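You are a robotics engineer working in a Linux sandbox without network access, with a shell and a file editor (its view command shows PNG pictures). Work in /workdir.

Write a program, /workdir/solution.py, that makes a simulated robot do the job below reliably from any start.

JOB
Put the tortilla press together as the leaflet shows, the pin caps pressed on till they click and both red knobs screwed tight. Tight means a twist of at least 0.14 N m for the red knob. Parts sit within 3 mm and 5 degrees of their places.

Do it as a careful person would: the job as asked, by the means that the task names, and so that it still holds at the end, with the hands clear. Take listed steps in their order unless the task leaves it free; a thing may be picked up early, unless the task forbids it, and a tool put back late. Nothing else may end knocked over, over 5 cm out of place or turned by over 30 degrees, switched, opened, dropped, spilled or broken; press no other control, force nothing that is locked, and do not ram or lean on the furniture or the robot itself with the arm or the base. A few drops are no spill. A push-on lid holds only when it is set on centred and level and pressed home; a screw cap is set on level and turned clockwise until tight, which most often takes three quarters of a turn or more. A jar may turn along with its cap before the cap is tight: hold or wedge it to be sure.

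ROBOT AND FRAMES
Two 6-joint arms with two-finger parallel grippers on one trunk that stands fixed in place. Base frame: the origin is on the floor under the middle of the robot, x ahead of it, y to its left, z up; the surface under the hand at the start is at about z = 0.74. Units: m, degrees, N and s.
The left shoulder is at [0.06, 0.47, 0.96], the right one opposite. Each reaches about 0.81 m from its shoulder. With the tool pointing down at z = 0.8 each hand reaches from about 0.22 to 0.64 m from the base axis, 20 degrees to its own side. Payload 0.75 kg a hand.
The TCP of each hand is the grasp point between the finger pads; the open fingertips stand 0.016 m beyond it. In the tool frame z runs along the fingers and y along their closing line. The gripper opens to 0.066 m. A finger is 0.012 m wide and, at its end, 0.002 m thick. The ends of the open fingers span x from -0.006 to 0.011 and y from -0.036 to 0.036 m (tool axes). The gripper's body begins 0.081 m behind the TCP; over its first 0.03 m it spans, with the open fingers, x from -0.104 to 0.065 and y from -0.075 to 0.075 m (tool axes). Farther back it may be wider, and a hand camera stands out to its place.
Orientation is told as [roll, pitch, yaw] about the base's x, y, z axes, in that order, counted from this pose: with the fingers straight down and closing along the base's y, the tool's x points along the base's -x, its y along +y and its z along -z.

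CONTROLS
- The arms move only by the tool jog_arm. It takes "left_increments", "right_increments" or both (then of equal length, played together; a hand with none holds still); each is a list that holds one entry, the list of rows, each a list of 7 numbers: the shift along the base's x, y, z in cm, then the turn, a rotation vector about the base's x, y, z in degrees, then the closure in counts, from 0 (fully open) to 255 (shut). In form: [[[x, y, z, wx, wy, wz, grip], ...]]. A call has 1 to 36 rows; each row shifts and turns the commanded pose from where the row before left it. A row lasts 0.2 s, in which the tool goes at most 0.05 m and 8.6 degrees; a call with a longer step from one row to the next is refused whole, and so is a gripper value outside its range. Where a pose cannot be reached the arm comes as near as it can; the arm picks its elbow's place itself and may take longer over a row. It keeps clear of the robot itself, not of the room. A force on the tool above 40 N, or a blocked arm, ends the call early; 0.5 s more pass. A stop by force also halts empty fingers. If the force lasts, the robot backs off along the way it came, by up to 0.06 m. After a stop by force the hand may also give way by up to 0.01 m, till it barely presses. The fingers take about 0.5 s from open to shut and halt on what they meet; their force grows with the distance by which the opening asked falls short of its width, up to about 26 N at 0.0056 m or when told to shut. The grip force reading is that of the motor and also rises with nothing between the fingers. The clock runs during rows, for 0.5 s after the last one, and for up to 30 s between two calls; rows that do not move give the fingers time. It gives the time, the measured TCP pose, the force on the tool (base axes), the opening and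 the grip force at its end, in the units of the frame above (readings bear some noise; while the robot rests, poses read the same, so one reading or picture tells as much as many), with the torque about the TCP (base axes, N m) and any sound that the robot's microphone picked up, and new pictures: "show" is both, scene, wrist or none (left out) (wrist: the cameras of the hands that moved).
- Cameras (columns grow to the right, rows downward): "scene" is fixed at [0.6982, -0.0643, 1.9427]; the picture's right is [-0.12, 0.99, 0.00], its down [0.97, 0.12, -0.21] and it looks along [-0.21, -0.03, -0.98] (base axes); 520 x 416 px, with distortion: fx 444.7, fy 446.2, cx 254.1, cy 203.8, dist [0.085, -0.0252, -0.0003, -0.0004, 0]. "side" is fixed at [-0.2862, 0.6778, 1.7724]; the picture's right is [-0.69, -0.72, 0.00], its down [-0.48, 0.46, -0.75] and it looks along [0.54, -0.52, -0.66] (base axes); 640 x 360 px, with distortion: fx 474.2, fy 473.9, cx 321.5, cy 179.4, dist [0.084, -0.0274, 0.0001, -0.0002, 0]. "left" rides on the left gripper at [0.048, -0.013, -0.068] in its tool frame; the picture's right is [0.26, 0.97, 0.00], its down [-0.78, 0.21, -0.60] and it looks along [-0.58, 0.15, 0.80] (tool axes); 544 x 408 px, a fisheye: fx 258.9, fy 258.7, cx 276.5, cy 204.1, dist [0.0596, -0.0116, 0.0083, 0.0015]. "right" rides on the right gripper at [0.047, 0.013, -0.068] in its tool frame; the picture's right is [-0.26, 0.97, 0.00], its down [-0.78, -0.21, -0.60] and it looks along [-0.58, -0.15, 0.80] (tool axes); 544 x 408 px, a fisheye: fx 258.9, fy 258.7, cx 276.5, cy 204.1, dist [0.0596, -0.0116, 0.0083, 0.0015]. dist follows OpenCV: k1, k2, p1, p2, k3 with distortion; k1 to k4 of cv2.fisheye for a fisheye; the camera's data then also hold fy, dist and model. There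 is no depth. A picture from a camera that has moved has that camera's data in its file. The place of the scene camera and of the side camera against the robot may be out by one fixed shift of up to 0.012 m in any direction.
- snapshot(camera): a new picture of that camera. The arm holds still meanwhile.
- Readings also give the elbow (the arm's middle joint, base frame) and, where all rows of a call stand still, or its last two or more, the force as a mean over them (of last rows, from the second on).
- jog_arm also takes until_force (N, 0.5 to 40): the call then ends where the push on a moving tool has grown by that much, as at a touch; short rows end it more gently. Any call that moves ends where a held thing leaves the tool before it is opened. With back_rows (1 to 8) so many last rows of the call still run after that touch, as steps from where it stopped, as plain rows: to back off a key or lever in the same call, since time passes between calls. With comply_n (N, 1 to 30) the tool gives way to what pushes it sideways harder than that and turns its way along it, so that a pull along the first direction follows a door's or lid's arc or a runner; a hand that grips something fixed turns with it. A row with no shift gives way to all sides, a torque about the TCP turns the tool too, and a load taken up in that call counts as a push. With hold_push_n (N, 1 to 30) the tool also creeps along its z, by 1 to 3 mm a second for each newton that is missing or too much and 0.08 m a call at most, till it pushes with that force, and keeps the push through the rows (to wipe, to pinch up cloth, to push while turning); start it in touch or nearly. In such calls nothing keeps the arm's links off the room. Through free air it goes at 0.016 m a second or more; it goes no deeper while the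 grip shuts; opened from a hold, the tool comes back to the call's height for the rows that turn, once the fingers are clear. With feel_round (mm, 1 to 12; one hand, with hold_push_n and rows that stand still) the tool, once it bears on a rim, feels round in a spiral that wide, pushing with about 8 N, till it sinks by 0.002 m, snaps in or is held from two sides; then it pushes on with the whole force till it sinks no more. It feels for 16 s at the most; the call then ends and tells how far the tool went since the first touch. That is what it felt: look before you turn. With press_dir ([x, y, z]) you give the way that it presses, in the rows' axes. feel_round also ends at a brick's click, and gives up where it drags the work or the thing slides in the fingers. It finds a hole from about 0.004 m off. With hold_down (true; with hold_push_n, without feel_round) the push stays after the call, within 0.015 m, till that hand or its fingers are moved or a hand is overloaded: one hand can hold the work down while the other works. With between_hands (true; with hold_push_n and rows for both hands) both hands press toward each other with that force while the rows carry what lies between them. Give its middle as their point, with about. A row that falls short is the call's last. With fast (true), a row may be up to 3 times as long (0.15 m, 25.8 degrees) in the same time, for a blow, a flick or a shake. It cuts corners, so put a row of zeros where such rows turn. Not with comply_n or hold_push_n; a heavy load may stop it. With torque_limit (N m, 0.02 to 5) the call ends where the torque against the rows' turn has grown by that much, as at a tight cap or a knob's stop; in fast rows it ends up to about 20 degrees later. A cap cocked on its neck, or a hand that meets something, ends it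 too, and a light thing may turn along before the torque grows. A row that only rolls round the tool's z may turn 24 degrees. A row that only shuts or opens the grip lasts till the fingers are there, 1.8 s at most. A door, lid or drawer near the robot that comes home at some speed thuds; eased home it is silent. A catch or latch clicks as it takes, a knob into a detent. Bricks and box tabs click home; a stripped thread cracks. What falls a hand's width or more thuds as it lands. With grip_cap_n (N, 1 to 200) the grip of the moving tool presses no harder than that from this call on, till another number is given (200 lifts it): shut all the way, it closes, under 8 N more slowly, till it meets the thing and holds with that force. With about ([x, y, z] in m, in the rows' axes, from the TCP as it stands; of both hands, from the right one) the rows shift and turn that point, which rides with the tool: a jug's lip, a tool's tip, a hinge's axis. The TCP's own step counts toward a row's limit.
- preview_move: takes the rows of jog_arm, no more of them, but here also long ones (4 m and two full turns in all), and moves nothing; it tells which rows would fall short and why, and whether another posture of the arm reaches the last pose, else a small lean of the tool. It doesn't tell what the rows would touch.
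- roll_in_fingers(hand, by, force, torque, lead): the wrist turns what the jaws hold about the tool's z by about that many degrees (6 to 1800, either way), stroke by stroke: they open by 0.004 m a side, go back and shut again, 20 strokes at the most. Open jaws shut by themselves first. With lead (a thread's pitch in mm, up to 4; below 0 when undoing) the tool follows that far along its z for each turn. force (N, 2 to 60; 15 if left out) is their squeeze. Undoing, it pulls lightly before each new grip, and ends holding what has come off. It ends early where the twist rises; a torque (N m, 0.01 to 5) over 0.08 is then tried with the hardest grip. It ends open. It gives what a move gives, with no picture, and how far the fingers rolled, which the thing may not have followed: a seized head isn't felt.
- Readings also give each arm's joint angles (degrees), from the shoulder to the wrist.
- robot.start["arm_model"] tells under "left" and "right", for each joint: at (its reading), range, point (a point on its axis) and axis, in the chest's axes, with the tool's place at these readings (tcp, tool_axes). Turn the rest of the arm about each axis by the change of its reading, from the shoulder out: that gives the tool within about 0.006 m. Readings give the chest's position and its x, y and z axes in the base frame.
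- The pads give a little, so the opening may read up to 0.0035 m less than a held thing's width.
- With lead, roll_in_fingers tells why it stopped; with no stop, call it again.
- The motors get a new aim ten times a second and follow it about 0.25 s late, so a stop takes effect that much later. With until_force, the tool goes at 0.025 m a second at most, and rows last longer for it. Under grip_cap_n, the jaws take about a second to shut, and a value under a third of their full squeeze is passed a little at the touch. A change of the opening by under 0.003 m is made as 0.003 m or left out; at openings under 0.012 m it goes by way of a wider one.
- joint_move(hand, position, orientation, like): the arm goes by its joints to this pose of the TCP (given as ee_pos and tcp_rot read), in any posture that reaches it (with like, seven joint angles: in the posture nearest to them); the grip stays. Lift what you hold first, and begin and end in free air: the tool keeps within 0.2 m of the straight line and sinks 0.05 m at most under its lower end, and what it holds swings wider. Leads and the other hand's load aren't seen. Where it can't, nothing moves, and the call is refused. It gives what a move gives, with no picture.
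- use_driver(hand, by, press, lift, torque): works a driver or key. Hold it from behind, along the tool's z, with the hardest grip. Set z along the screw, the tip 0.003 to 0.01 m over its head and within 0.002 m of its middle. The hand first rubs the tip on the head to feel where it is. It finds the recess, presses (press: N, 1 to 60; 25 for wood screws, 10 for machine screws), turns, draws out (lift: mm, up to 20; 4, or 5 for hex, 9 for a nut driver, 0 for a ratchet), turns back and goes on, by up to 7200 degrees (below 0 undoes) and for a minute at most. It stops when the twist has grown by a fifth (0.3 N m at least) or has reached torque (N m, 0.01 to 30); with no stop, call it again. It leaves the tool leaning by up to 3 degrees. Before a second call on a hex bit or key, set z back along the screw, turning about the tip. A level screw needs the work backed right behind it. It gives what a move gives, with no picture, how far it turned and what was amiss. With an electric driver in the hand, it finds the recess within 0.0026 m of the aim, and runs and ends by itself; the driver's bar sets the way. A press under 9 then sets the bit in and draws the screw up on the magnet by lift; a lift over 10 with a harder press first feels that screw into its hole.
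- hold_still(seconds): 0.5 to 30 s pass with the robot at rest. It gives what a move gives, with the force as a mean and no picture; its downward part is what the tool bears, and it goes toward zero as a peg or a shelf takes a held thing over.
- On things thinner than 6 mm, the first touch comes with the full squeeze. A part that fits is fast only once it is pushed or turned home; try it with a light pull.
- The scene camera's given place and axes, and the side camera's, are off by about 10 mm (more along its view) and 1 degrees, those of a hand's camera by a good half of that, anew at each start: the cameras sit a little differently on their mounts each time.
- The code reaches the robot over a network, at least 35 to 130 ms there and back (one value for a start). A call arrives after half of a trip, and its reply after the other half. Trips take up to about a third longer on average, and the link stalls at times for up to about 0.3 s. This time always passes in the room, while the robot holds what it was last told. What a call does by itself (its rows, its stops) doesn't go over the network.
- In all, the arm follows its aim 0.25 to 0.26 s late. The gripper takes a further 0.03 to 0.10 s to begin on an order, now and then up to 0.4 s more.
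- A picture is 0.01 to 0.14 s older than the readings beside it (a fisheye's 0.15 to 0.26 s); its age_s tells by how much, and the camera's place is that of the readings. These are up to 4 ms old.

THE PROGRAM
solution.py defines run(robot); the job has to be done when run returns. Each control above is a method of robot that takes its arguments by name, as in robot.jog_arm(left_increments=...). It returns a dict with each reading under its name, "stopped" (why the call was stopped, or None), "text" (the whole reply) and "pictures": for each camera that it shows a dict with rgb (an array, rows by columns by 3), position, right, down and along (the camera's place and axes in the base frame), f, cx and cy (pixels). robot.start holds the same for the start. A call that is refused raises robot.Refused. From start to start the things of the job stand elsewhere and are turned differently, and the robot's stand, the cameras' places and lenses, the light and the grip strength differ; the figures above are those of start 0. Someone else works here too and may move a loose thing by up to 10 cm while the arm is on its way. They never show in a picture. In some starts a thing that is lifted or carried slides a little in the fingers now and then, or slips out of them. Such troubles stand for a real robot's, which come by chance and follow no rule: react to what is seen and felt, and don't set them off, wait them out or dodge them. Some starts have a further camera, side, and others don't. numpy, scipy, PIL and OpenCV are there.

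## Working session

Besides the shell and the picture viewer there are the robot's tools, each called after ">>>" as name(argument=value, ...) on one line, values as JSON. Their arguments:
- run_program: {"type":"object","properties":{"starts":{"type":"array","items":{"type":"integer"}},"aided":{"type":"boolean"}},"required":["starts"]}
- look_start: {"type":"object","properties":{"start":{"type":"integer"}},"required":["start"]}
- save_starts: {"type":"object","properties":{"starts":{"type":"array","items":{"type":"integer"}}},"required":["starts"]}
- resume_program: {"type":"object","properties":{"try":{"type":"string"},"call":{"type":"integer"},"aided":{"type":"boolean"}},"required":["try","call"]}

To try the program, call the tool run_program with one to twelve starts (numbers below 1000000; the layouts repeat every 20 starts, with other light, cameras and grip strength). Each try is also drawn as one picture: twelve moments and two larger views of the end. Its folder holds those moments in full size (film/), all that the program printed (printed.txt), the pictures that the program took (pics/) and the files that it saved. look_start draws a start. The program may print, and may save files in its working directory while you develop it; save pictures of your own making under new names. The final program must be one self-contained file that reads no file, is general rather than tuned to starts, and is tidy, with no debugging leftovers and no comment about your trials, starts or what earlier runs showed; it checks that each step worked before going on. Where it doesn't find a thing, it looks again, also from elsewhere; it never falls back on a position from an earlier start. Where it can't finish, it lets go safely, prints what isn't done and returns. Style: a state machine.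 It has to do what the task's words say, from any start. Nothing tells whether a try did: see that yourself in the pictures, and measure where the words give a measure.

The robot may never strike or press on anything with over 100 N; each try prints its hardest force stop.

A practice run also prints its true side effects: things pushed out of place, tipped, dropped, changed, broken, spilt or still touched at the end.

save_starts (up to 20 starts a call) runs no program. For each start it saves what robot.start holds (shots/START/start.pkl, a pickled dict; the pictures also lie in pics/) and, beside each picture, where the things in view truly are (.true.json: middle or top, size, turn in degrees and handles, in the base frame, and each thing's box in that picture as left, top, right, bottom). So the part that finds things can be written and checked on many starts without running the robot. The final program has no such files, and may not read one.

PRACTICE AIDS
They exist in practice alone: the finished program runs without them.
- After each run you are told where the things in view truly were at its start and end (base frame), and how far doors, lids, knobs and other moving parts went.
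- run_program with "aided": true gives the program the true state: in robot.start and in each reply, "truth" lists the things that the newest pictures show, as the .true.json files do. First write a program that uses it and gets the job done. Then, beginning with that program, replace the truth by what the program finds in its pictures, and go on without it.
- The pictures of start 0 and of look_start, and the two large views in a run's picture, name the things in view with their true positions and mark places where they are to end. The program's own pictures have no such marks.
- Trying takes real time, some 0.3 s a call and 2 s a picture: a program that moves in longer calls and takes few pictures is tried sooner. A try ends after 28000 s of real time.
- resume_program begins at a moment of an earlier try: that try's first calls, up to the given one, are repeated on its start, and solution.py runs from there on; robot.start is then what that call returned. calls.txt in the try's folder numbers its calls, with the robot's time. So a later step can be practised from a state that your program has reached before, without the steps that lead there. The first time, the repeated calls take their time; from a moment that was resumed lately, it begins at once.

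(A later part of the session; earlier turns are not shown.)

```bash
cd /workdir && cat src/i_mount.py
```

```text
# ---------------------------------------------------------------- mounting the parts

# For each kind: the shift from which it is brought in, how far out it can be left and still stay (both in mm), and the
# standard deviations (mm, degrees) by which it can move in its seat.
FITS = {
    "short": ((41, 0, 0), 45, (4, 0.3, 0.2), (0.4, 0.5, 1)),
    "tall": ((-41, 0, 0), 45, (4, 0.3, 0.2), (0.4, 0.5, 1)),
    "plate": ((0, 0, 57), 6, (3, 3, 0.2), (0.1, 0.1, 1.5)),
    "lever": ((0, 0, 40), 6, (3, 3, 0.2), (0.1, 0.1, 1.5)),
    "pin": ((0, -93, 0), 25, (2, 4, 0.4), (0.4, 0.01, 0.6)),
    "cap": ((0, 22, 0), 7, (2, 3, 0.4), (0.4, 5, 0.6)),
    "knob": ((0, 0, 22), 9, (0.3, 0.3, 2), (0.3, 0.3, 0.01)),
}
THREAD_PITCH, THREAD_TURNS = 0.001, 6
TIGHT = 0.25


class Seat:
    """Where a part of some kind belongs: its pose in the host's frame. `lead` is the point of the part that has to
    find its way in, and `needs` are the seats that it is joined to."""

    def __init__(self, name, kind, host, place, yaw=0, lead=(0, 0, 0), sides=SIDES, needs=()):
        self.name, self.kind, self.host, self.sides, self.needs = name, kind, host, sides, needs
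        self.local, self.lead = frame(np.array(place) / 1000, turn(Z, yaw)), np.array(lead) / 1000
        entry, stays, *play = FITS[kind]
        self.outward, self.depth, self.stays, self.play = unit(np.array(entry)), norm(entry) / 1000, stays / 1000, sigmas(*play)
        self.part, self.done, self.inspected = None, False, False

    def pose(self, out=0.0, host=None):
        """The part's pose when it is `out` metres from home."""
        return (self.host.pose() if host is None else host) @ shifted(self.local, self.outward * out)

    def inward(self):
        return -self.host.pose()[:3, :3] @ self.outward

    def offset(self, part, point=np.zeros(3)):
        """How far a point of the part is from its place, in the host's frame."""
        return apply(inv(self.host.pose()) @ part.pose(), point) - apply(self.local, point)

    def out(self, part):
        return self.offset(part) @ self.outward

    def aside(self, part):
        return norm(self.offset(part) - self.out(part) * self.outward)

    def goal(self, part, out, rise=0.0):
        """The pose `out` metres from home that is turned most like the part."""
        poses = lifted(self.pose(out), rise) @ ALIKE[self.kind]
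        return poses[np.argmax(np.einsum("nij,ij->n", poses[:, :3, :3], part.pose()[:3, :3]))]

    def tool(self, part, out, rise=0.0):
        """The pose of the hand that holds the part there."""
        return self.goal(part, out, rise) @ inv(part.local)

    def station(self, world, host=None):
        home, entry = (self.pose(out, host) @ ALIKE[self.kind] for out in (0.003, self.depth))
        return Station(world, self.kind, np.stack([home, entry, lifted(entry, 0.025)], 1), sides=self.sides)


class Fitter(Skills):
    """How each kind of part is mounted. Each fit_ method begins with the part in a hand, before its seat or partly
    in it, ends with the hand open and drawn back, and tells whether the part is home."""

    def post_watcher(self, arm, seat):
        """Have the other hand's camera watch the held part's way in. Returns the cameras to use."""
        part, base = arm.held, self.base.pose()
        poses = [seat.goal(part, out) for out in (seat.depth + 0.01, seat.depth / 2, 0.0)]
        tools = [T @ inv(part.local) for T in poses]
        room = [(part.shape, T) for T in poses]
        room += [solid for T in (*tools, backed(tools[-1], 0.05)) for solid in self.world.arm_shapes(arm.side, T)]
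        targets = [apply(poses[0], seat.lead), apply(poses[1], seat.lead), apply(poses[0], seat.lead * 0.6)]
        toward = (targets[0] - base[:3, 3]) @ base[:3, 0] * base[:3, 0] + Z * 0.08
        if part.kind == "knob":
            room += [(PALM, seat.tool(part, 0.0) @ frame(R=turn(Z, a))) for a in range(0, 360, 45)]
            toward = Z * 0.3 - Y * arm.sign
        return SIDES if self.watch(targets, toward, [self.other(arm)], extra=room) else [arm.side]

    def line_up(self, arm, seat, cameras, rise=0.0):
        """Bring the held part to where its way in begins, unless it is in already."""
        part = arm.held
        if seat.part is not part:
            self.align(arm, lambda: seat.goal(part, seat.depth + 0.004, 0.008), cameras, 0.003, needed=[seat.host], tries=2)
            self.align(arm, lambda: seat.goal(part, seat.depth, rise), cameras, 0.001, seat.lead)

    def feed(self, arm, seat, cameras, engaged, until, force, most, step, rise=0.0):
        """Push the held part along its way in till it is `until` from home; where it sticks, push harder.
        It is guided once it is nearer than `engaged`."""
        part, lift = arm.held, 0.0
        while seat.out(part) > until + 0.0007 and force <= most:
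            out = seat.out(part)
            T, lead = seat.tool(part, max(out - step, until - 0.0005), rise + lift), apply(part.local, seat.lead)
            if out - step > engaged:
                arm.line(T, 0.004)
            else:
                arm.push(T, seat.inward() * force, lead)
                lift = np.clip(lift + 0.6 * (rise - seat.offset(part, seat.lead)[2]), -0.0015, 0.0015)
                self.world.loosen(self.base, sigmas((0.7, 0.7, 0), (0, 0, 0.2)))
            self.check_hold(arm)
            self.look(*cameras)
            note("feed %.1f" % force, dev_pose(seat, part), self.base.pose()[:2, 3] * 1000)  #D
            if out - seat.out(part) < 0.35 * min(step, out - until + 0.002):
                force += 0.5

    def set_down(self, arm, seat, out, force):
        """Lower the held part till it is `out` above its seat or sinks no more."""
        part = arm.held
        for extra in (0, 1.5, 3):
            before = seat.out(part)
            arm.push(seat.tool(part, out), -Z * (force + extra))
            note("down", dev_pose(seat, part))  #D
            if seat.out(part) < out + 0.0008 or extra and before - seat.out(part) < 0.0002:
                break

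    def seated_pose(self, seat, part):
        """The held part's pose in the host's frame, as far as the seat leaves it free to differ from home."""
        offset = twist_to(seat.goal(part, 0.0), part.pose()).reshape(2, 3) @ seat.host.pose()[:3, :3]
        return nudged(seat.local, offset.ravel() * (seat.play > sigmas(1, 1.2)))

    def leave(self, arm, seat, force=0.0):
        """Let go of the held part in its seat, still pushing it home with this force."""
        seat.part = part = arm.held
        self.release(arm, seat.host, self.seated_pose(seat, part), seat.play * 0.5 + sigmas(0.2, 0), seat.play, seat.inward() * force)
        self.sight(arm, part)
        note("left", part.kind, dev_pose(seat, part))  #D

    def fit_upright(self, arm, seat):
        part = arm.held
        self.line_up(arm, seat, [arm.side], rise=0.0008)
        self.feed(arm, seat, [arm.side], 0.03, 0.0, 0.8, 1.9, 0.004, 0.0007)
        self.leave(arm, seat, 0.7)
        return seat.out(part) < 0.0015

    def fit_bar(self, arm, seat):
        """The plate or the lever: lowered between two uprights so that its hole lines up with theirs."""
        part, cameras = arm.held, self.post_watcher(arm, seat)
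        self.line_up(arm, seat, cameras)
        for out in (0.036, 0.027, 0.015):
            if seat.out(part) > out:
                arm.line(seat.tool(part, out), 0.004)
                self.look(*cameras)
                note("lower", dev_pose(seat, part))  #D
        self.align(arm, lambda: seat.goal(part, 0.004), cameras, 0.0009, seat.lead)
        self.set_down(arm, seat, 0.0, 1.5)
        self.leave(arm, seat)
        self.look(*cameras)
        note("left", part.kind, dev_pose(seat, part))  #D
        return max(norm(seat.offset(part, seat.lead)), norm(seat.offset(part))) < 0.0022

    def fit_pin(self, arm, seat):
        pin, cameras = arm.held, self.post_watcher(arm, seat)
        self.line_up(arm, seat, cameras)
        self.feed(arm, seat, cameras, 0.08, 0.002, 0.5, 4, 0.006)
        if seat.out(pin) > seat.stays:
            for joined in seat.needs:
                joined.inspected = False
            raise Trouble(f"the {seat.name} won't go through")
        self.leave(arm, seat, 0.7)
        return seat.out(pin) < 0.008

    def fit_cap(self, arm, seat):
        """The other hand takes the pin by its head, and the hands press toward each other till the cap clicks."""
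        cap, helper, (pin_seat,) = arm.held, self.other(arm), seat.needs
        pin = pin_seat.part
        self.grab(helper, pin, *self.planner.hold(pin, [helper.side])[1:])
        self.feed(helper, pin_seat, [helper.side], 1.0, 0.0008, 0.5, 1.1, 0.006)
        self.line_up(arm, seat, SIDES)
        self.feed(arm, seat, SIDES, 0.01, 0.003, 0.5, 1.1, 0.005)
        if seat.out(cap) + pin_seat.out(pin) > 0.009:
            raise Trouble(f"the {seat.name} doesn't go over its pin")
        axis, bias = seat.inward(), -0.08 * Z - 0.02 * np.sign(seat.local[0, 3]) * self.base.pose()[:3, 0]
        anchor, track = pin_seat.tool(pin, pin_seat.out(pin)), seat.tool(cap, seat.out(cap))

        def press(force):
            closed = ((arm.pose() - track) - (helper.pose() - anchor))[:3, 3] @ axis
            self.rig.push({arm: (shifted(track, axis * closed), (bias + axis) * force), helper: (anchor, (bias - axis) * force)})
            note("press %.1f" % force, dev_pose(seat, cap), dev_pose(pin_seat, pin), self.rig.reply["left_force"], self.rig.reply["right_force"])  #D

        self.rig.heard = ""
        for force in (3, 6, 9, 11, 13, 15, 17, 19, 21, 23):
            press(force)
            if self.rig.heard:
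                break
        clicked = bool(self.rig.heard)
        for share in (0.65, 0.3, 0.0):
            press(force * share)
        self.world.loosen(self.base, sigmas((2.5, 2.5, 0), (0, 0, 0.8)))
        self.look(*SIDES)
        note("eased", dev_pose(seat, cap), dev_pose(pin_seat, pin), self.base.pose()[:2, 3] * 1000)  #D
        if not clicked:
            press(-4.0)
            clicked = seat.out(cap) + pin_seat.out(pin) < 0.003
            if not clicked:
                raise Trouble(f"the {seat.name} won't click on")
            press(0.0)
        seat.done = True
        self.leave(arm, seat)
        self.leave(helper, pin_seat)
        return True

    def fit_knob(self, arm, seat):
        knob, cameras = arm.held, self.post_watcher(arm, seat)
        self.line_up(arm, seat, cameras)
        if seat.part is not knob:
            self.align(arm, lambda: seat.goal(knob, 0.015), cameras, 0.001)
            for out in (0.009, 0.006):
                self.set_down(arm, seat, out, 1.0)
            self.look(*cameras)
            note("knob", dev_pose(seat, knob))  #D
            if seat.out(knob) > seat.stays:
                raise Trouble(f"the {seat.name} doesn't go over its stud")
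        turns_left = THREAD_TURNS * (seat.part is not knob)
        self.world.put(knob, seat.host, self.seated_pose(seat, knob), seat.play, seat.play)
        seat.part, arm.held = knob, None
        tight = self.screw(arm, seat, turns_left * 360)
        hinge = seat.needs[0].needs[0].inward()
        for _ in range(2):
            arm.push(self.over_stud(arm, seat), hinge * 2.2)
        self.let_go(arm, 0.044, hinge * 0.5)
        for part in self.world.parts:
            if part.parent in (self.base, seat.host):
                self.world.loosen(part, part.play * 0.4)
        self.look(*cameras)
        note("left knob", tight, dev_pose(seat, knob), dev_pose(seat.needs[0], seat.host))  #D
        return tight

    def over_stud(self, arm, seat):
        """The upright pose of the hand round the knob, with the knob's host where it belongs."""
        T = swung(arm.pose(), arm.pose()[:3, 2], -Z, np.zeros(3))
        return frame(apply(seat.needs[0].pose(), seat.local[:3, 3]) + Z * (seat.out(seat.part) + 0.037), T[:3, :3])

    def stroke(self, arm, seat, opening):
        """The angles of the last joint between which the open hand can turn round the knob."""
        angles, q = np.arange(-155, 156, 5), arm.solve(self.over_stud(arm, seat))
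        postures = np.c_[np.tile(q[:5], (len(angles), 1)), np.radians(angles)]
        gaps = Obstacles(self.world, arm.side, [seat.part]).of_arm(postures, opening)
        clear = gaps >= min(0.003, np.percentile(gaps, 35))
        here = np.argmin(np.abs(angles - math.degrees(q[5])) + 1000 * ~clear)
        blocked = np.r_[-1, np.flatnonzero(~clear), len(angles)]
        first, last = angles[blocked[blocked < here].max() + 1], angles[blocked[blocked > here].min() - 1]
        if not clear[here] or last - first < 30:
            raise Trouble(f"there is no room to turn the {seat.name}")
        return first, last

    def screw(self, arm, seat, slack):
        """Turn the knob, stroke by stroke, till it is tight. It should run freely for about `slack` degrees."""
        knob, opening, turned_by, idle = seat.part, 0.041, 0.0, [0.05] * 3
        first, last = self.stroke(arm, seat, opening)
        note("stroke", first, last)  #D
        while turned_by < (THREAD_TURNS + 3) * 360:
            arm.relax()
            arm.grip(opening)
            arm.roll(arm.solve(self.over_stud(arm, seat)), first, free=True)
            arm.settle(self.over_stud(arm, seat), 0.001, tries=3)
            arm.grip(0.0, most=20)
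            if arm.width() < 0.028:
                raise Trouble(f"the {seat.name} isn't between the fingers")
            angle = first
            while angle < last:
                step = min(last - angle, 38 if turned_by < slack - 450 else 11)
                angle, turned_by = angle + step, turned_by + step
                knob.local = shifted(knob.local, -Z * min(THREAD_PITCH * step / 360, max(seat.out(knob), 0)))
                arm.roll(arm.solve(self.over_stud(arm, seat)), angle, -Z * 2)
                idle.append(arm.twist())
                if arm.twist() > np.median(idle) + 0.1 and self.tighten(arm, seat, np.median(idle)):
                    note("tight after", turned_by)  #D
                    return True
            note("stroke done", turned_by, np.round(idle[-6:], 2), (apply(inv(seat.pose()), arm.pose()[:3, 3]) * 1000).round(1))  #D
        return False

    def tighten(self, arm, seat, idle):
        """Turn on in small steps with the full grip. Tells whether the twist rose far enough."""
        arm.grip(0.0)
        twists = [arm.twist() - idle]
        while max(twists) < TIGHT and len(twists) < (9 if twists[-1] > 0.1 else 3):
            arm.roll(arm.solve(self.over_stud(arm, seat)), math.degrees(arm.posture()[5]) + 3 + 7 * twists[-1], -Z * 2)
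            twists.append(arm.twist() - idle)
        note("tighten", np.round(twists, 2), "idle %.2f" % idle)  #D
        return max(twists) > 0.8 * TIGHT
```

```bash
cd /workdir && cat src/j_job.py
```

```text
# ---------------------------------------------------------------- the job

WORK_X, WORK_Y = 0.38, 0.0
ELBOW_ROOM = Shape([(block((-185, -125, 0), (185, 125, 200)), OTHER)])
MOST_ATTEMPTS, MOST_SETBACKS = 18, 40


def leaflet_steps(world):
    """The seats in the leaflet's order. In the base's frame the short uprights are at +x and the front is at -y."""
    (base,), (plate,), (lever,) = (world.of_kind(kind) for kind in ("base", "plate", "lever"))
    short, tall = ([Seat(f"{kind} upright", kind, base, (x, y, 0), lead=(0, 0, 15)) for y in (-SLOT_Y, SLOT_Y)]
                   for kind, x in (("short", SLOT_X), ("tall", -SLOT_X)))
    steps, knobs = short + tall, []
    for part, uprights, place, hole, stud in ((plate, short, (0, 0, 32), (110, 0, 32), PLATE_STUD),
                                              (lever, tall, (16, 0, 78), (-126, 0, 13), LEVER_STUD)):
        bar = Seat(part.kind, part.kind, base, place, lead=hole, needs=uprights)
        x, z = uprights[0].local[0, 3] * 1000, place[2] + hole[2] + (part is lever)
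        pin = Seat(f"{part.kind}'s pin", "pin", base, (x, -42.5, z), 90, (93, 0, 0), ["left"], [bar, *uprights])
        steps += [bar, pin, Seat(f"{part.kind}'s cap", "cap", base, (x, 47, z), 90, (-9, 0, 0), ["right"], [pin])]
        knobs.append(Seat(f"{part.kind}'s knob", "knob", part, stud, needs=[bar]))
    return steps + knobs


class Job(Fitter):
    """The state machine. Each state is a method that returns the next state."""

    def __init__(self, robot):
        super().__init__(robot)
        self.seats = leaflet_steps(self.world)
        self.work, self.base_ready = flat(WORK_X, WORK_Y, 180), False
        self.seat = self.move = self.arm = None
        self.furthest = self.attempts = self.setbacks = self.final_checks = 0

    def run(self, state="survey"):
        while state != "end":
            dev_checkpoint(self, state)  #D
            try:
                state = getattr(self, state)()
            except (Trouble, ValueError, ArithmeticError, cv2.error) as trouble:
                print(f"Setback: {trouble}.")
                dev_trouble()  #D
                self.setbacks, self.attempts = self.setbacks + 1, self.attempts + 1
                self.planner.whim = 2.0
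                exhausted = self.setbacks > MOST_SETBACKS or self.attempts > MOST_ATTEMPTS + 3
                state = "end" if state == "give_up" else "give_up" if exhausted else "recover"
        undone = [seat.name for seat in self.seats if not seat.done]
        print("Not done: " + ", ".join(undone) + "." if undone else "The press is put together.")

    def survey(self):
        """Calibrate the arms and cameras on the base, and find all parts."""
        world, leaflet = self.world, self.world.parts[0]
        self.rig.unfold()
        pictures = self.rig.shoot("scene")
        world.doubt_calibration()
        for part in world.parts:
            part.known &= part.parent is not None or part is self.base and self.base_ready
        finder = Finder(world, pictures)
        for part, area in ((self.base, (0.2, 0.75, -0.35, 0.3)), (leaflet, TABLE_AREA)):
            T = part.pose() if part.known else finder.candidate(part.kind, area)[0]
            if T is not None:
                world.put(part, None, T, sigmas((20, 20, 0.3), (0.1, 0.1, 4)))
        finder = Finder(world, pictures + self.sweep(min(self.setbacks, 1)))
        if not self.base.known:
            finder.find(["base"])
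        finder.calibrate(self.base)
        leaflet.known = False
        finder.renew()
        finder.find_all(fallen=self.setbacks > 0)
        return "take_stock"

    def take_stock(self):
        """With the hands out of the way, see whether everything is still there, and choose what to do next."""
        self.park()
        if not self.rig.in_step:
            self.rig.unfold()
        self.look("scene")
        self.forget_missing()
        progress = self.base_ready + sum(seat.done for seat in self.seats)
        if progress > self.furthest:
            self.furthest, self.attempts, self.planner.whim = progress, 0, 0.2
        self.attempts += 1
        self.seat = seat = next((seat for seat in self.seats if not seat.done), None)
        if self.attempts > MOST_ATTEMPTS:
            return "give_up"
        if self.attempts == MOST_ATTEMPTS * 2 // 3:
            return "survey"
        if seat is None:
            return "check"
        if not all(part.known for part in self.world.parts if part.kind in ("base", seat.kind)) or self.vanished:
            return "search"
        if not self.base_ready:
            return "place_base"
        if seat.part:
            return "regrip"
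        if not all(joined.inspected for joined in seat.needs if joined.kind in ("short", "tall", "plate", "lever")):
            return "inspect"
        return "plan"

    def forget_missing(self):
        """Parts that the pictures keep speaking against count as lost."""
        self.vanished = [part for part in self.world.parts if part.known and part.doubt >= (2 if part.parent is None else 6)]
        for part in self.vanished:
            part.known, part.parent = False, None
            for seat in self.seats:
                if seat.part is part:
                    seat.part, seat.done = None, False
        if not self.base.known and not any(seat.part for seat in self.seats):
            self.base_ready = False

    def search(self):
        note("missing", [p.kind for p in self.world.parts if not p.known])  #D
        before = self.base.pose()
        Finder(self.world, self.rig.shoot("scene") + self.sweep(1.0)).find_all(fallen=True)
        if self.base.pose()[:3, 0] @ before[:3, 0] < 0:
            self.base.local = self.base.local @ frame(R=turn(Z, 180))
        for seat, part in itertools.product(self.seats, self.planner.loose_parts()):
            if part.parent is None and self.base_ready and not seat.part and self.lies_in(seat, part):
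                seat.part = part
                self.world.put(part, seat.host, self.seated_pose(seat, part), seat.play, seat.play)
        return "take_stock"

    @staticmethod
    def lies_in(seat, part):
        """Whether a part is so far in this seat that it will stay."""
        return (seat.kind == part.kind and -0.008 < seat.out(part) < seat.stays and seat.aside(part) < 0.005
                and angle(seat.goal(part, 0.0), part.pose()) < 15)

    def place_base(self):
        """Bring the base to where both hands reach all round it, one end toward the robot."""
        if self.base.pose()[0, 0] > 0:
            self.base.local = self.base.local @ frame(R=turn(Z, 180))
        T = self.base.pose()
        note("base at", T[:2, 3], heading(T[:3, 0]))  #D
        if abs(T[0, 3] - WORK_X) < 0.015 and abs(T[1, 3] - WORK_Y) < 0.025 and abs(wrap(heading(T[:3, 0]), 180)) < 8:
            self.work, self.planner.reserved, self.base_ready = T, [(ELBOW_ROOM, T)], True
            return "plan"
        goals = [(flat(WORK_X + x, WORK_Y + y, yaw), 60 * abs(y)) for x in (-0.005, 0.005) for y in (-0.015, 0, 0.015) for yaw in (0, 180)]
        halfway = [(nudged(T, twist_to(T, goal) * 0.55), fee) for goal, fee in goals if angle(T, goal) < 100]
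        drag = self.planner.drag(self.base, goals) or self.planner.drag(self.base, halfway)
        if not drag:
            raise Trouble("there is no way to bring the base within reach of both hands")
        return self.start_drag(drag)

    def start_drag(self, drag):
        note("drag %.1f" % drag.cost, drag.part.kind, drag.side, drag.grasp.point, drag.poses[-1][:2, 3], [p.kind for p in drag.blockers])  #D
        self.planner.reserved = [(ELBOW_ROOM, self.work)] + [(drag.part.shape, T) for T in drag.poses]
        self.move = drag
        return self.start_moving(drag.blockers, aside=True) if drag.blockers else "drag"

    def station_for(self, part):
        """Where a part has to go in the end."""
        seat = next(s for s in self.seats if s.kind == part.kind and s.part is None)
        host = self.work if seat.host is self.base else self.work @ seat.needs[0].local
        return seat.station(self.world, host)

    def start_moving(self, parts, aside=False, stations=None, depth=0):
        """Choose how one of these parts gets nearer to one of the stations, or just out of the way: by a carry,
        else by a drag, else by first moving what is next to it."""
        options = [(part, station) for part in parts for station in stations or [self.station_for(part)]]
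        carries = [(self.planner.carry(part, station, aside=aside), station) for part, station in options]
        if any(carry for carry, _ in carries):
            self.move, station = min((c for c in carries if c[0]), key=lambda c: c[0].cost)
            self.seat = stations[station] if stations else self.seat
            return "take"
        for part, station in options * (depth < 2):
            drag = self.planner.haul(part, station) if part.kind in DRAG_GRASPS else None
            if drag and not (drag.blockers and aside):
                return self.start_drag(drag)
            near = [p for p in self.planner.loose_parts() if p is not part and self.planner.gap(p, part.pose()[None], part.shape) < 0.05]
            culprits = [p for p in near if self.planner.carry(part, station, [p], aside)]
            if culprits or near and self.planner.carry(part, station, near, aside):
                return self.start_moving(culprits or near, True, None, depth + 1)
        raise Trouble(f"no hand can get the {parts[0].kind}")

    def plan(self):
        """Choose the next move toward filling the next seat, or its twin."""
        seats = [seat for seat in self.seats if seat.part is None and seat.name == self.seat.name]
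        parts = [part for part in self.planner.loose_parts() if part.kind == self.seat.kind]
        self.planner.reserved, stations = [(ELBOW_ROOM, self.base.pose())], {}
        for seat in seats:
            station, way = seat.station(self.world), np.array([seat.pose(out) for out in np.linspace(0, seat.depth + 0.02, 4)])
            station.check(parts)
            room = 0.02 if station.mounting().min() < NEVER else 0.049
            blockers = [p for p in self.planner.loose_parts() if self.planner.gap(p, way, SHAPES[seat.kind]) < room]
            if blockers:
                return self.start_moving(blockers, aside=True)
            stations[station] = seat
        return self.start_moving(parts, stations=stations)

    def drag(self):
        self.slide(self.move)
        return "take_stock"

    def take(self):
        carry, self.arm = self.move, self.arms[self.move.side]
        self.pick_up(self.arm, carry.part, carry.grasp, carry.taken)
        if not carry.mounts:
            self.put_down(self.arm, carry.way)
            return "take_stock"
        self.bring(self.arm, carry.way[-1])
        return "fit"

    def regrip(self):
        """Take hold again of a part that isn't quite home."""
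        side, grasp, taken = self.planner.hold(self.seat.part, self.seat.sides)
        self.arm = self.arms[side]
        self.grab(self.arm, self.seat.part, grasp, taken)
        return "fit"

    def fit(self):
        fit = {"short": self.fit_upright, "tall": self.fit_upright, "plate": self.fit_bar, "lever": self.fit_bar,
               "pin": self.fit_pin, "cap": self.fit_cap, "knob": self.fit_knob}[self.seat.kind]
        self.seat.done = fit(self.arm, self.seat)
        self.seat.inspected = self.seat.done and self.seat.kind in ("plate", "lever")
        return "take_stock"

    def examine(self, seats, target):
        """Look closely at mounted parts with both hands' cameras."""
        for seat in seats:
            self.world.loosen(seat.part, seat.play * 0.6)
        arms = [arm for arm in self.arms.values() if self.watch([target], Z * 1.2 + Y * arm.sign, [arm])]
        for _ in range(2):
            self.look(*[arm.side for arm in arms] or ["scene"])
        for seat in seats:  #D
            note("examined", seat.name, dev_pose(seat, seat.part))  #D

    def inspect(self):
        """Nothing holds the parts in their seats before they are pinned: see that they haven't shifted."""
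        seats = [seat for seat in self.seat.needs if not seat.inspected]
        self.examine(seats, np.mean([apply(seat.pose(), seat.lead) for seat in seats], 0) + Z * 0.02)
        for seat in seats:
            seat.done = seat.inspected = norm(seat.offset(seat.part, seat.lead)) < (0.0022 if seat.needs else 0.0018)
        return "take_stock"

    def check(self):
        """Measure the finished press. A hinged group that has shifted is put right by its knob."""
        self.final_checks += 1
        for knob in self.seats[-2:]:
            bar = knob.needs[0]
            group = [bar, *bar.needs] + [seat for seat in self.seats if seat.name.startswith(bar.name + "'s")]
            self.examine(group, apply(bar.pose(), bar.lead * 0.8))
            self.park()
            worst = max(norm(seat.offset(seat.part, seat.part.shape.bound[:3])) for seat in (bar, *bar.needs))
            knob.done = worst < (0.0022 if self.final_checks < 3 else 0.003)
        return "take_stock" if self.final_checks < 4 and not all(seat.done for seat in self.seats) else "end"

    def recover(self):
        """Free the hands: what they hold stays in its seat if it is far enough in, and is put down if not."""
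        for arm in self.arms.values():
            part = arm.held
            if part and arm.width() < arm.grasp.width - 0.008:
                arm.held, part.known, part.parent = None, False, None
            elif part:
                self.free_hand(arm, next((seat for seat in self.seats if seat.part is part), self.seat))
                continue
            if Obstacles(self.world, arm.side).of_arm(arm.posture()[None], arm.width())[0] < 0.02:
                self.let_go(arm, arm.width() + 0.012)
        for seat in self.seats:
            if seat.part and seat.part.parent is not seat.host:
                seat.part, seat.done = None, False
        return "take_stock"

    def free_hand(self, arm, seat):
        part = arm.held
        if self.lies_in(seat, part):
            return self.leave(arm, seat)
        if seat.kind == part.kind and seat.out(part) < seat.depth and seat.aside(part) < 0.01:
            arm.line(shifted(arm.pose(), -seat.inward() * (seat.depth + 0.005 - seat.out(part))), 0.005, free=False)
        if seat.part is part:
            seat.part, seat.done = None, False
        if not self.other(arm).held:
            self.other(arm).park()
        return self.put_down(arm, self.planner.way_down(arm))

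    def give_up(self):
        """Let go of whatever is still held, as low as it can be brought, and draw the hands back."""
        for arm in self.arms.values():
            if arm.held:
                drop = apply(arm.held.pose(), arm.held.shape.points)[:, 2].min() - TABLE
                below = Obstacles(self.world, arm.side, other_arm=False)
                steps = np.array([arm.solve(lifted(arm.pose(), -d)) for d in np.linspace(0, drop, 30)])
                clear = np.cumprod(below.of_arm(steps, arm.width(), arm.load()) > 0.001).astype(bool)
                arm.follow(steps[clear] if clear.any() else steps[:1])
                arm.held.known, arm.held = False, None
                self.let_go(arm, FULL_OPENING)
        self.park()
        return "end"


def run(robot):
    return dev_run(robot)  #D
    Job(robot).run()
```

```bash
cd /workdir && cat src/e_search.py; cat tr.sh nt.sh
```

```text
# ---------------------------------------------------------------- finding parts

def lying(height, axis, degrees):
    return frame((0, 0, height / 1000), turn(axis, degrees))


RESTS = {kind: [np.eye(4)] for kind in SHAPES}
RESTS["cap"] = [lying(11, X, 0), lying(9, Y, 90), lying(9, Y, -90)]
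RESTS["pin"] = [lying(10.6, Y, 3.8)]
RESTS["knob"] += [lying(14, Y, 105), lying(36, Y, 180)]
RESTS["lever"] += [lying(15, X, 90), lying(15, X, -90)]
for name in ("tall", "short"):
    RESTS[name] += [lying(10, X, 90), lying(15, Y, 90)]
PIN_PLACES = [frame((-0.046, y, 0.021)) for y in (0.028, -0.028)]
TABLE_AREA = (0.18, 0.9, -0.62, 0.6)
TABLE_TOP = Shape([(block((x, y, -1), (x + 195, y + 230, 0)), OTHER)
                   for x in range(160, 930, 195) for y in range(-630, 700, 230)])


class View:
    """What speaks for and against a part of each colour at each pixel, leaving out what is explained already."""

    def __init__(self, world, picture):
        world.set_state(picture.state)
        self.picture, self.eye = picture, world.cameras[picture.camera].pose()
        self.known = picture.valid * self.cover(TABLE_TOP, frame(Z * TABLE))
        for side in SIDES:
            for shape, T in world.arm_shapes(side):
                if side != picture.camera or shape in FINGERS:
                    self.known *= 1 - self.cover(shape, T)
        maps = picture.maps
        self.against = np.maximum.reduce([maps[CLOTH]] + [0.5 * m for m in maps[:OTHER]])
        self.claims = [m.copy() for m in maps[:OTHER]]
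        for part in world.parts:
            if part.known:
                self.explain(part.shape, part.pose())

    def cover(self, shape, T):
        return cv2.dilate(self.picture.silhouette(shape, inv(self.eye) @ T), np.ones((5, 5)))

    def explain(self, shape, T):
        free = 1 - self.cover(shape, T)
        self.against = self.against * free
        for colour in range(OTHER) if PAPER in shape.colours else {WOOD, *shape.colours} - {OTHER}:
            self.claims[colour] *= free

    def votes(self, colour):
        claim = self.claims[colour]
        return (claim - self.against * (1 - claim)) * self.known


def evidence(views, shape, rest, spots, count=None):
    """For each (x, y, z, yaw): the area that the shape would explain in all views, less what speaks against it,
    the area that is judged at all, and the area that it would cover."""
    spin_z = spin(2, spots[:, 3]).astype(np.float32).swapaxes(1, 2)
    points = apply(rest, shape.skin[:count]).astype(np.float32) @ spin_z + spots[:, None, :3].astype(np.float32)
    areas = (shape.skin_area[:count] @ rest[:3, :3].T).astype(np.float32) @ spin_z
    colours, total = shape.skin_colour[:count], np.zeros((3, len(spots)))
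    for view in views:
        eye = view.eye.astype(np.float32)
        sight = points - eye[:3, 3]
        facing = np.maximum(-np.einsum("nmk,nmk->nm", areas, sight), 0) / np.sqrt(np.einsum("nmk,nmk->nm", sight, sight))
        uv = view.picture.project(sight @ eye[:3, :3])
        for colour in set(colours) - {OTHER}:
            mine = colours == colour
            votes = sample(view.maps[colour], uv[:, mine])
            total[0] += np.sum(votes * facing[:, mine], 1)
            total[1] += np.sum(np.abs(votes) * facing[:, mine], 1)
        total[2] += facing.sum(1) / len(views)
    return total


def search(views, shape, rests, area, floor, rng):
    """The pose of a shape at rest within (x0, x1, y0, y1) that explains the most: (pose, score, purity, views)."""
    for view in views:
        view.maps = {c: view.votes(c) for c in set(shape.colours) - {OTHER}}
    size = min(max(shape.bound[3] / 8, 0.005), 0.015)
    grid = np.stack(np.meshgrid(np.arange(*area[:2], size), np.arange(*area[2:], size)), -1)
    best, colour = (None, 0.0, 0.0, 0.0), shape.colours[0]
    for rest in rests:
        middle = apply(rest, np.median(shape.skin[shape.skin_colour == colour], 0))
        rest = shifted(rest, -middle * (1, 1, 0))
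        seeds = np.dstack([grid, floor(grid) + middle[2]])
        votes = sum(sample(v.maps[colour], v.picture.project(apply(inv(v.eye), seeds))) for v in views)
        seeds = seeds[votes > min(0.6, 0.4 * votes.max() + 0.1)] - Z * middle[2]
        if not len(seeds):
            continue
        turns = int(np.clip(9000 / len(seeds), 3, 24))
        spots = np.c_[np.repeat(seeds, turns, 0), spread(turns * len(seeds)) * 2 * math.pi][rng.permutation(turns * len(seeds))[:12000]]
        spots = spots[np.argsort(-evidence(views, shape, rest, spots, 24)[0])[:60]]
        spots = np.vstack([spots + (0, 0, 0, k * math.pi / 2) for k in range(4)])
        for scale in (1.0, 0.6, 0.35, 0.2, 0.0):
            score, judged, covered = evidence(views, shape, rest, spots)
            top = np.argsort(-score)[:16]
            if scale:
                noise = rng.normal(size=(240, 4)) * (size, size, 0, min(0.5, 2 * size / shape.bound[3])) * scale
                spots = np.vstack([spots[top], np.repeat(spots[top], 15, 0) + noise])
        k = top[0]
        if score[k] > best[1]:
            best = (frame(spots[k, :3], spin(2, spots[k, 3])) @ rest, score[k], score[k] / judged[k], judged[k] / covered[k])
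    return best


class Finder:
    """Finds parts in a set of pictures and enters them in the world."""

    TURNS = {"plate": (0, 90, 180, 270), "tall": (0, 45, 90, 135), "short": (0, 45, 90, 135), "cap": (0, 90, 180, 270)}

    def __init__(self, world, pictures):
        self.world, self.pictures, self.now = world, pictures, world.state
        for picture in pictures:
            picture.develop()
        self.renew()

    def renew(self):
        self.views = [View(self.world, p) for p in self.pictures]
        self.world.set_state(self.now)

    def each_picture(self):
        for picture in self.pictures:
            self.world.set_state(picture.state)
            yield picture
        self.world.set_state(self.now)

    def floor(self, xy, below):
        """Height of what a loose part would rest on: the table, or one of the broad parts below."""
        height = np.full(xy.shape[:-1], TABLE)
        for part in below:
            T, (centre, half) = part.pose(), part.shape.boxes[0]
            over = np.all(np.abs((xy - T[:2, 3]) @ T[:2, :2]) < (0.13 if part.kind == "base" else half[0], half[1]), -1)
            height = np.where(over, np.maximum(height, T[2, 3] + centre[2] + half[2]), height)
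        return height

    def candidate(self, kind, area=TABLE_AREA, fallen=False):
        below = [p for p in self.world.parts if fallen and p.known and p.kind in ("base", "plate")]
        T, score, purity, seen = search(self.views, SHAPES[kind], RESTS[kind][:None if fallen else 1], area,
                                        lambda xy: self.floor(xy, below), self.world.rng)
        note("candidate", kind, None if T is None else T[:3, 3], "%.4f %.2f %.2f" % (score, purity, seen))  #D
        return (T, score) if purity > (0.4 if kind in ("cap", "knob") else 0.6) and seen > 0.45 else (None, 0.0)

    def judge(self, part, T):
        """How well the part's edges, and its holes and studs, would agree with all the pictures at the pose T."""
        world, total = self.world, np.zeros(2)
        turning = float(np.clip(0.5 / part.shape.bound[3], 3, 10))
        world.put(part, None, T, sigmas((3, 3, 0.4), (0.3, 0.3, 0.01 if part.kind == "knob" else turning)))
        for picture in self.each_picture():
            edges = world.measure(picture, part)
            if edges:
                total += edges.score, mark_contrast(picture, part.shape, edges.pose, world.scene_from(picture.camera, [part]))
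        part.known = False
        return total

    def enter(self, parts, T):
        """Enter whichever of the parts fits best near the pose T, turned the likeliest way."""
        options = []
        for part in parts:
            middle = apply(T, part.shape.bound[:3] * (part.kind != "plate"))
            options += [(part, turned(T, Z, a, middle)) for a in self.TURNS.get(part.kind, (0,))]
        part, T = max(options, key=lambda option: self.judge(*option) @ (1, 40))
        self.judge(part, T)
        part.known, part.certainty = True, 0.0
        self.refine([part])
        for view in self.views:
            view.explain(part.shape, part.pose())
        return part

    def refine(self, parts):
        for picture in self.each_picture():
            self.world.observe(picture, parts, trust=True)

    def calibrate(self, base):
        """Learn the offsets of the arms and cameras from the base. A false first fit would mislead the later ones,
        so each picture of a camera goes first once, and the order that explains the most edges counts."""
        world = self.world
        for camera in ("scene", *SIDES):
            own, start, results = [p for p in self.pictures if p.camera == camera], world.save(), []
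            for first in range(len(own)):
                world.restore(start)
                fits = []
                for picture in own[first:] + own[:first]:
                    world.set_state(picture.state)
                    fits += world.observe(picture, [base], trust=True).values()
                results.append((sum(edges.score for edges in fits if edges.taken), world.save()))
            note("calibrate", camera, [round(r[0]) for r in results])  #D
            world.restore(max(results, key=lambda result: result[0])[1])
        world.set_state(self.now)

    def find(self, kinds, area=TABLE_AREA, fallen=False):
        """Find as many of the missing parts of these look-alike kinds as the pictures show."""
        while True:
            missing = list({p.kind: p for p in self.world.parts if p.kind in kinds and not p.known}.values())
            T = max([self.candidate(p.kind, area, fallen) for p in missing], key=lambda c: c[1], default=[None])[0]
            if T is None:
                return
            self.enter(missing, T)

    def find_pins_on_rest(self):
        rest = self.world.of_kind("rest")[0]
        for pin in self.world.of_kind("pin"):
            if rest.known and not pin.known:
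                places = [rest.pose() @ frame(R=turn(Z, a)) @ place for a in (0, 180) for place in PIN_PLACES]
                for view in self.views:
                    view.maps = {GREEN: view.votes(GREEN), WOOD: np.zeros_like(view.known)}
                spots = np.array([(*T[:3, 3], math.radians(heading(T[:3, 0]))) for T in places])
                score, judged, _ = evidence(self.views, pin.shape, np.eye(4), spots)
                if score.max() > 1e-4 and score.max() > 0.3 * judged[np.argmax(score)]:
                    self.enter([pin], places[np.argmax(score)])

    def find_all(self, area=TABLE_AREA, fallen=False):
        for kinds in ("leaflet", "base", "plate", "lever", "rest", "knob", "pin", "tall short", "knob", "cap"):
            if kinds == "pin":
                self.find_pins_on_rest()
            self.find(kinds.split(), area, fallen)


#!/bin/bash
# tr.sh run : states and troubles
grep -h "TROUBLE\|STOPPED\|^\[[0-9 ]*\] left \|drag [0-9]\|gripped\|eased\|tight after\|missing\|Traceback" /workdir/runs/$1/notes.txt | sed 's/np.int64//g;s/array//g;s/  */ /g;s/\[ /[/g;s/<run_path>.Trouble: //;s/rot \[[^]]*\] lead \[[^]]*\]//g;s/force [0-9.]*//;s/; the commanded.*one//' | grep -v STOPPED | cut -c1-${W:-140}
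#!/bin/bash
# nt.sh run from to [all]
awk -v a=$2 -v b=$3 '{n=substr($1,2)+0; if(n>=a&&n<=b)print}' /workdir/runs/$1/notes.txt | if [ -z "$4" ]; then grep -v "candidate\|look\|settled\|final\|STATE choose"; else grep -v "candidate\|final"; fi | sed 's/np.int64//g;s/array//g;s/  */ /g;s/\[ /[/g' | cut -c1-${W:-150}
```

```bash
cd /workdir && ls runs | grep 023; for s in 2 3; do echo "=== $s"; W=130 ./tr.sh 023_start$s | head -90; done
```

```text
023_start0
023_start1
023_start2
023_start3
023_start4
023_start5
023_start6
023_start7
023_start8
023_start9
=== 2
[18 44] drag 14.9 base right [0.118 0. 0.026] [0.385 0. ] ['knob', 'knob']
[20 52] TROUBLE the knob isn't where it was ['run', 'take', 'pick_up', 'grab', 'reach_for', 'sight']
[22 58] missing ['knob']
[38 88] drag 14.1 base right [0.118 0. 0.026] [0.375 0. ] ['knob', 'knob']
[43 98] TROUBLE the knob isn't where it was ['run', 'take', 'pick_up', 'grab', 'reach_for', 'sight']
[47 106] drag 14.9 base right [0.118 0. 0.026] [0.385 -0. ] ['knob', 'knob']
[55 122] gripped knob 32.2 
[68 157] drag 10.5 base right [0.118 0. 0.026] [0.385 -0. ] ['knob']
[68 157] TROUBLE no hand can get the knob ['run', 'place_base', 'start_drag', 'start_moving']
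[69 157] drag 11.4 base right [0.118 0. 0.026] [0.385 -0. ] ['knob']
[69 157] TROUBLE no hand can get the knob ['run', 'place_base', 'start_drag', 'start_moving']
[70 157] drag 12.2 base right [0.118 0. 0.026] [0.385 -0.015] ['knob']
[70 157] TROUBLE no hand can get the knob ['run', 'place_base', 'start_drag', 'start_moving']
[71 157] drag 11.1 base right [0.118 0. 0.026] [0.385 0.015] ['knob']
[71 157] TROUBLE no hand can get the knob ['run', 'place_base', 'start_drag', 'start_moving']
[72 157] drag 11.9 base right [0.118 0. 0.026] [0.385 -0. ] ['knob']
[72 157] TROUBLE no hand can get the knob ['run', 'place_base', 'start_drag', 'start_moving']
[73 157] drag 11.4 base right [0.118 0. 0.026] [0.375 -0. ] ['knob']
[73 157] TROUBLE no hand can get the knob ['run', 'place_base', 'start_drag', 'start_moving']
=== 3
[18 44] drag 18.4 base right [-0.118 0. 0.026] [0.385 0. ] ['tall', 'tall']
[26 58] gripped tall 29.1 
[38 80] drag 17.0 base right [-0.118 0. 0.026] [0.375 0.015] ['tall', 'knob']
[46 94] gripped knob 32.2 
[58 116] drag 14.4 base right [-0.118 0. 0.026] [0.385 0. ] ['tall']
[66 130] gripped tall 29.1 
[78 152] drag 11.4 base right [-0.118 0. 0.026] [0.375 0.015] []
[85 164] gripped base 39.1 
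[93 184] drag 8.4 base left [-0.118 0. 0.026] [0.375 0.015] []
[102 201] gripped base 39.1 
[119 233] gripped short 29.1 
[146 266] left short at [30.3 -0.2 0.3] 
[158 286] gripped short 29.1 
[180 309] left short at [0.3 0.1 0.4] 
[192 327] gripped short 29.1 
[228 371] left short at [25. -0.4 0.3] 
[239 390] gripped short 29.1 
[255 407] left short at [0.5 0.1 0.3] 
[263 426] gripped tall 29.1 
[295 463] left tall at [0.1 -0.1 0.5] 
[305 481] gripped tall 29.1 
[334 522] left tall at [-35.1 -0.1 0.2] 
[344 540] gripped tall 29.1 
[362 560] left tall at [0. 0.3 0.4] 
[378 590] gripped plate 29.8 
[415 640] left plate at [-0.4 -2.2 0.6] 
[416 641] left plate at [-0.4 -2.2 0.8] 
[426 664] gripped plate 29.8 
[438 682] left plate at [-1.4 -0.3 0.3] 
[439 683] left plate at [-1.2 -0.3 0.6] 
[452 711] gripped pin 20.8 
[510 795] left pin at [0.2 -1.5 0. ] 
[519 816] gripped cap 21.4 
[530 836] gripped pin 20.5 
[556 865] eased at [0.5 -2.7 -0. ]  at [-0.2 -1.9 0.3]  [373.351 8.827]
[559 870] left cap at [0.3 -2.3 0.1] 
[563 876] left pin at [-0.1 -1.3 -0. ] 
[573 916] drag 19.4 lever left [-0.11 0. 0.017] [0.611 0.258] []
[582 929] gripped lever 29.8 
[598 957] gripped lever 29.5 
[629 1000] TROUBLE the left hand can't reach along its way ['run', 'fit', 'fit_bar', 'align', 'line', 'straight']
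[652 1056] gripped lever 29.5 
[687 1112] left lever at [-0.8 1.7 0.2] 
[688 1113] left lever at [-0.7 1.5 0.4] 
[702 1143] gripped pin 20.8 
[746 1205] left pin at [0.1 -4.5 -0.1] 
[756 1226] gripped cap 21.4 
[769 1248] TROUBLE the cap lies the other way round ['run', 'take', 'pick_up', 'grab', 'reach_for', 'target']
[778 1262] gripped cap 21.4 
[790 1282] gripped pin 20.5 
[824 1318] eased at [0. -3.9 1.2]  at [0.3 -1.2 0. ]  [372.793 7.861]
[828 1325] left cap at [-0. -4.3 0.2] 
[832 1331] left pin at [-0.4 -0.8 0.1] 
[844 1358] gripped knob 32.2 
[1029 1647] tight after 2181.0
[1035 1654] left knob True at [0.4 -0. 0.2]  at [-0.8 -0.9 2.1] 
[1047 1678] gripped knob 32.2 
[1213 1935] tight after 2146.0
[1219 1942] left knob True at [0.1 -0.1 -0.6]  at [1.8 1.1 1.4] 
[1241 2009] gripped knob 32.2 
[1248 2023] tight after 11.0
[1254 2030] left knob True at [0.3 -0.2 -1.4]  at [-1.8 -0.8 2. ] 
[1266 2056] gripped knob 32.2 
[1279 2079] tight after 11.0
[1285 2086] left knob True at [-0.1 0.1 2.1]  at [0.5 0.6 1.5] 
[1304 2152] TROUBLE the knob isn't where it was ['run', 'regrip', 'grab', 'reach_for', 'sight']
[1308 2162] TROUBLE the knob isn't where it was ['run', 'regrip', 'grab', 'reach_for', 'sight']
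[1313 2173] TROUBLE the knob isn't where it was ['run', 'regrip', 'grab', 'reach_for', 'sight']
[1318 2184] TROUBLE the knob isn't where it was ['run', 'regrip', 'grab', 'reach_for', 'sight']
[1323 2195] TROUBLE the knob isn't where it was ['run', 'regrip', 'grab', 'reach_for', 'sight']
[1327 2205] TROUBLE the knob isn't where it was ['run', 'regrip', 'grab', 'reach_for', 'sight']
[1331 2215] TROUBLE the knob isn't where it was ['run', 'regrip', 'grab', 'reach_for', 'sight']
```

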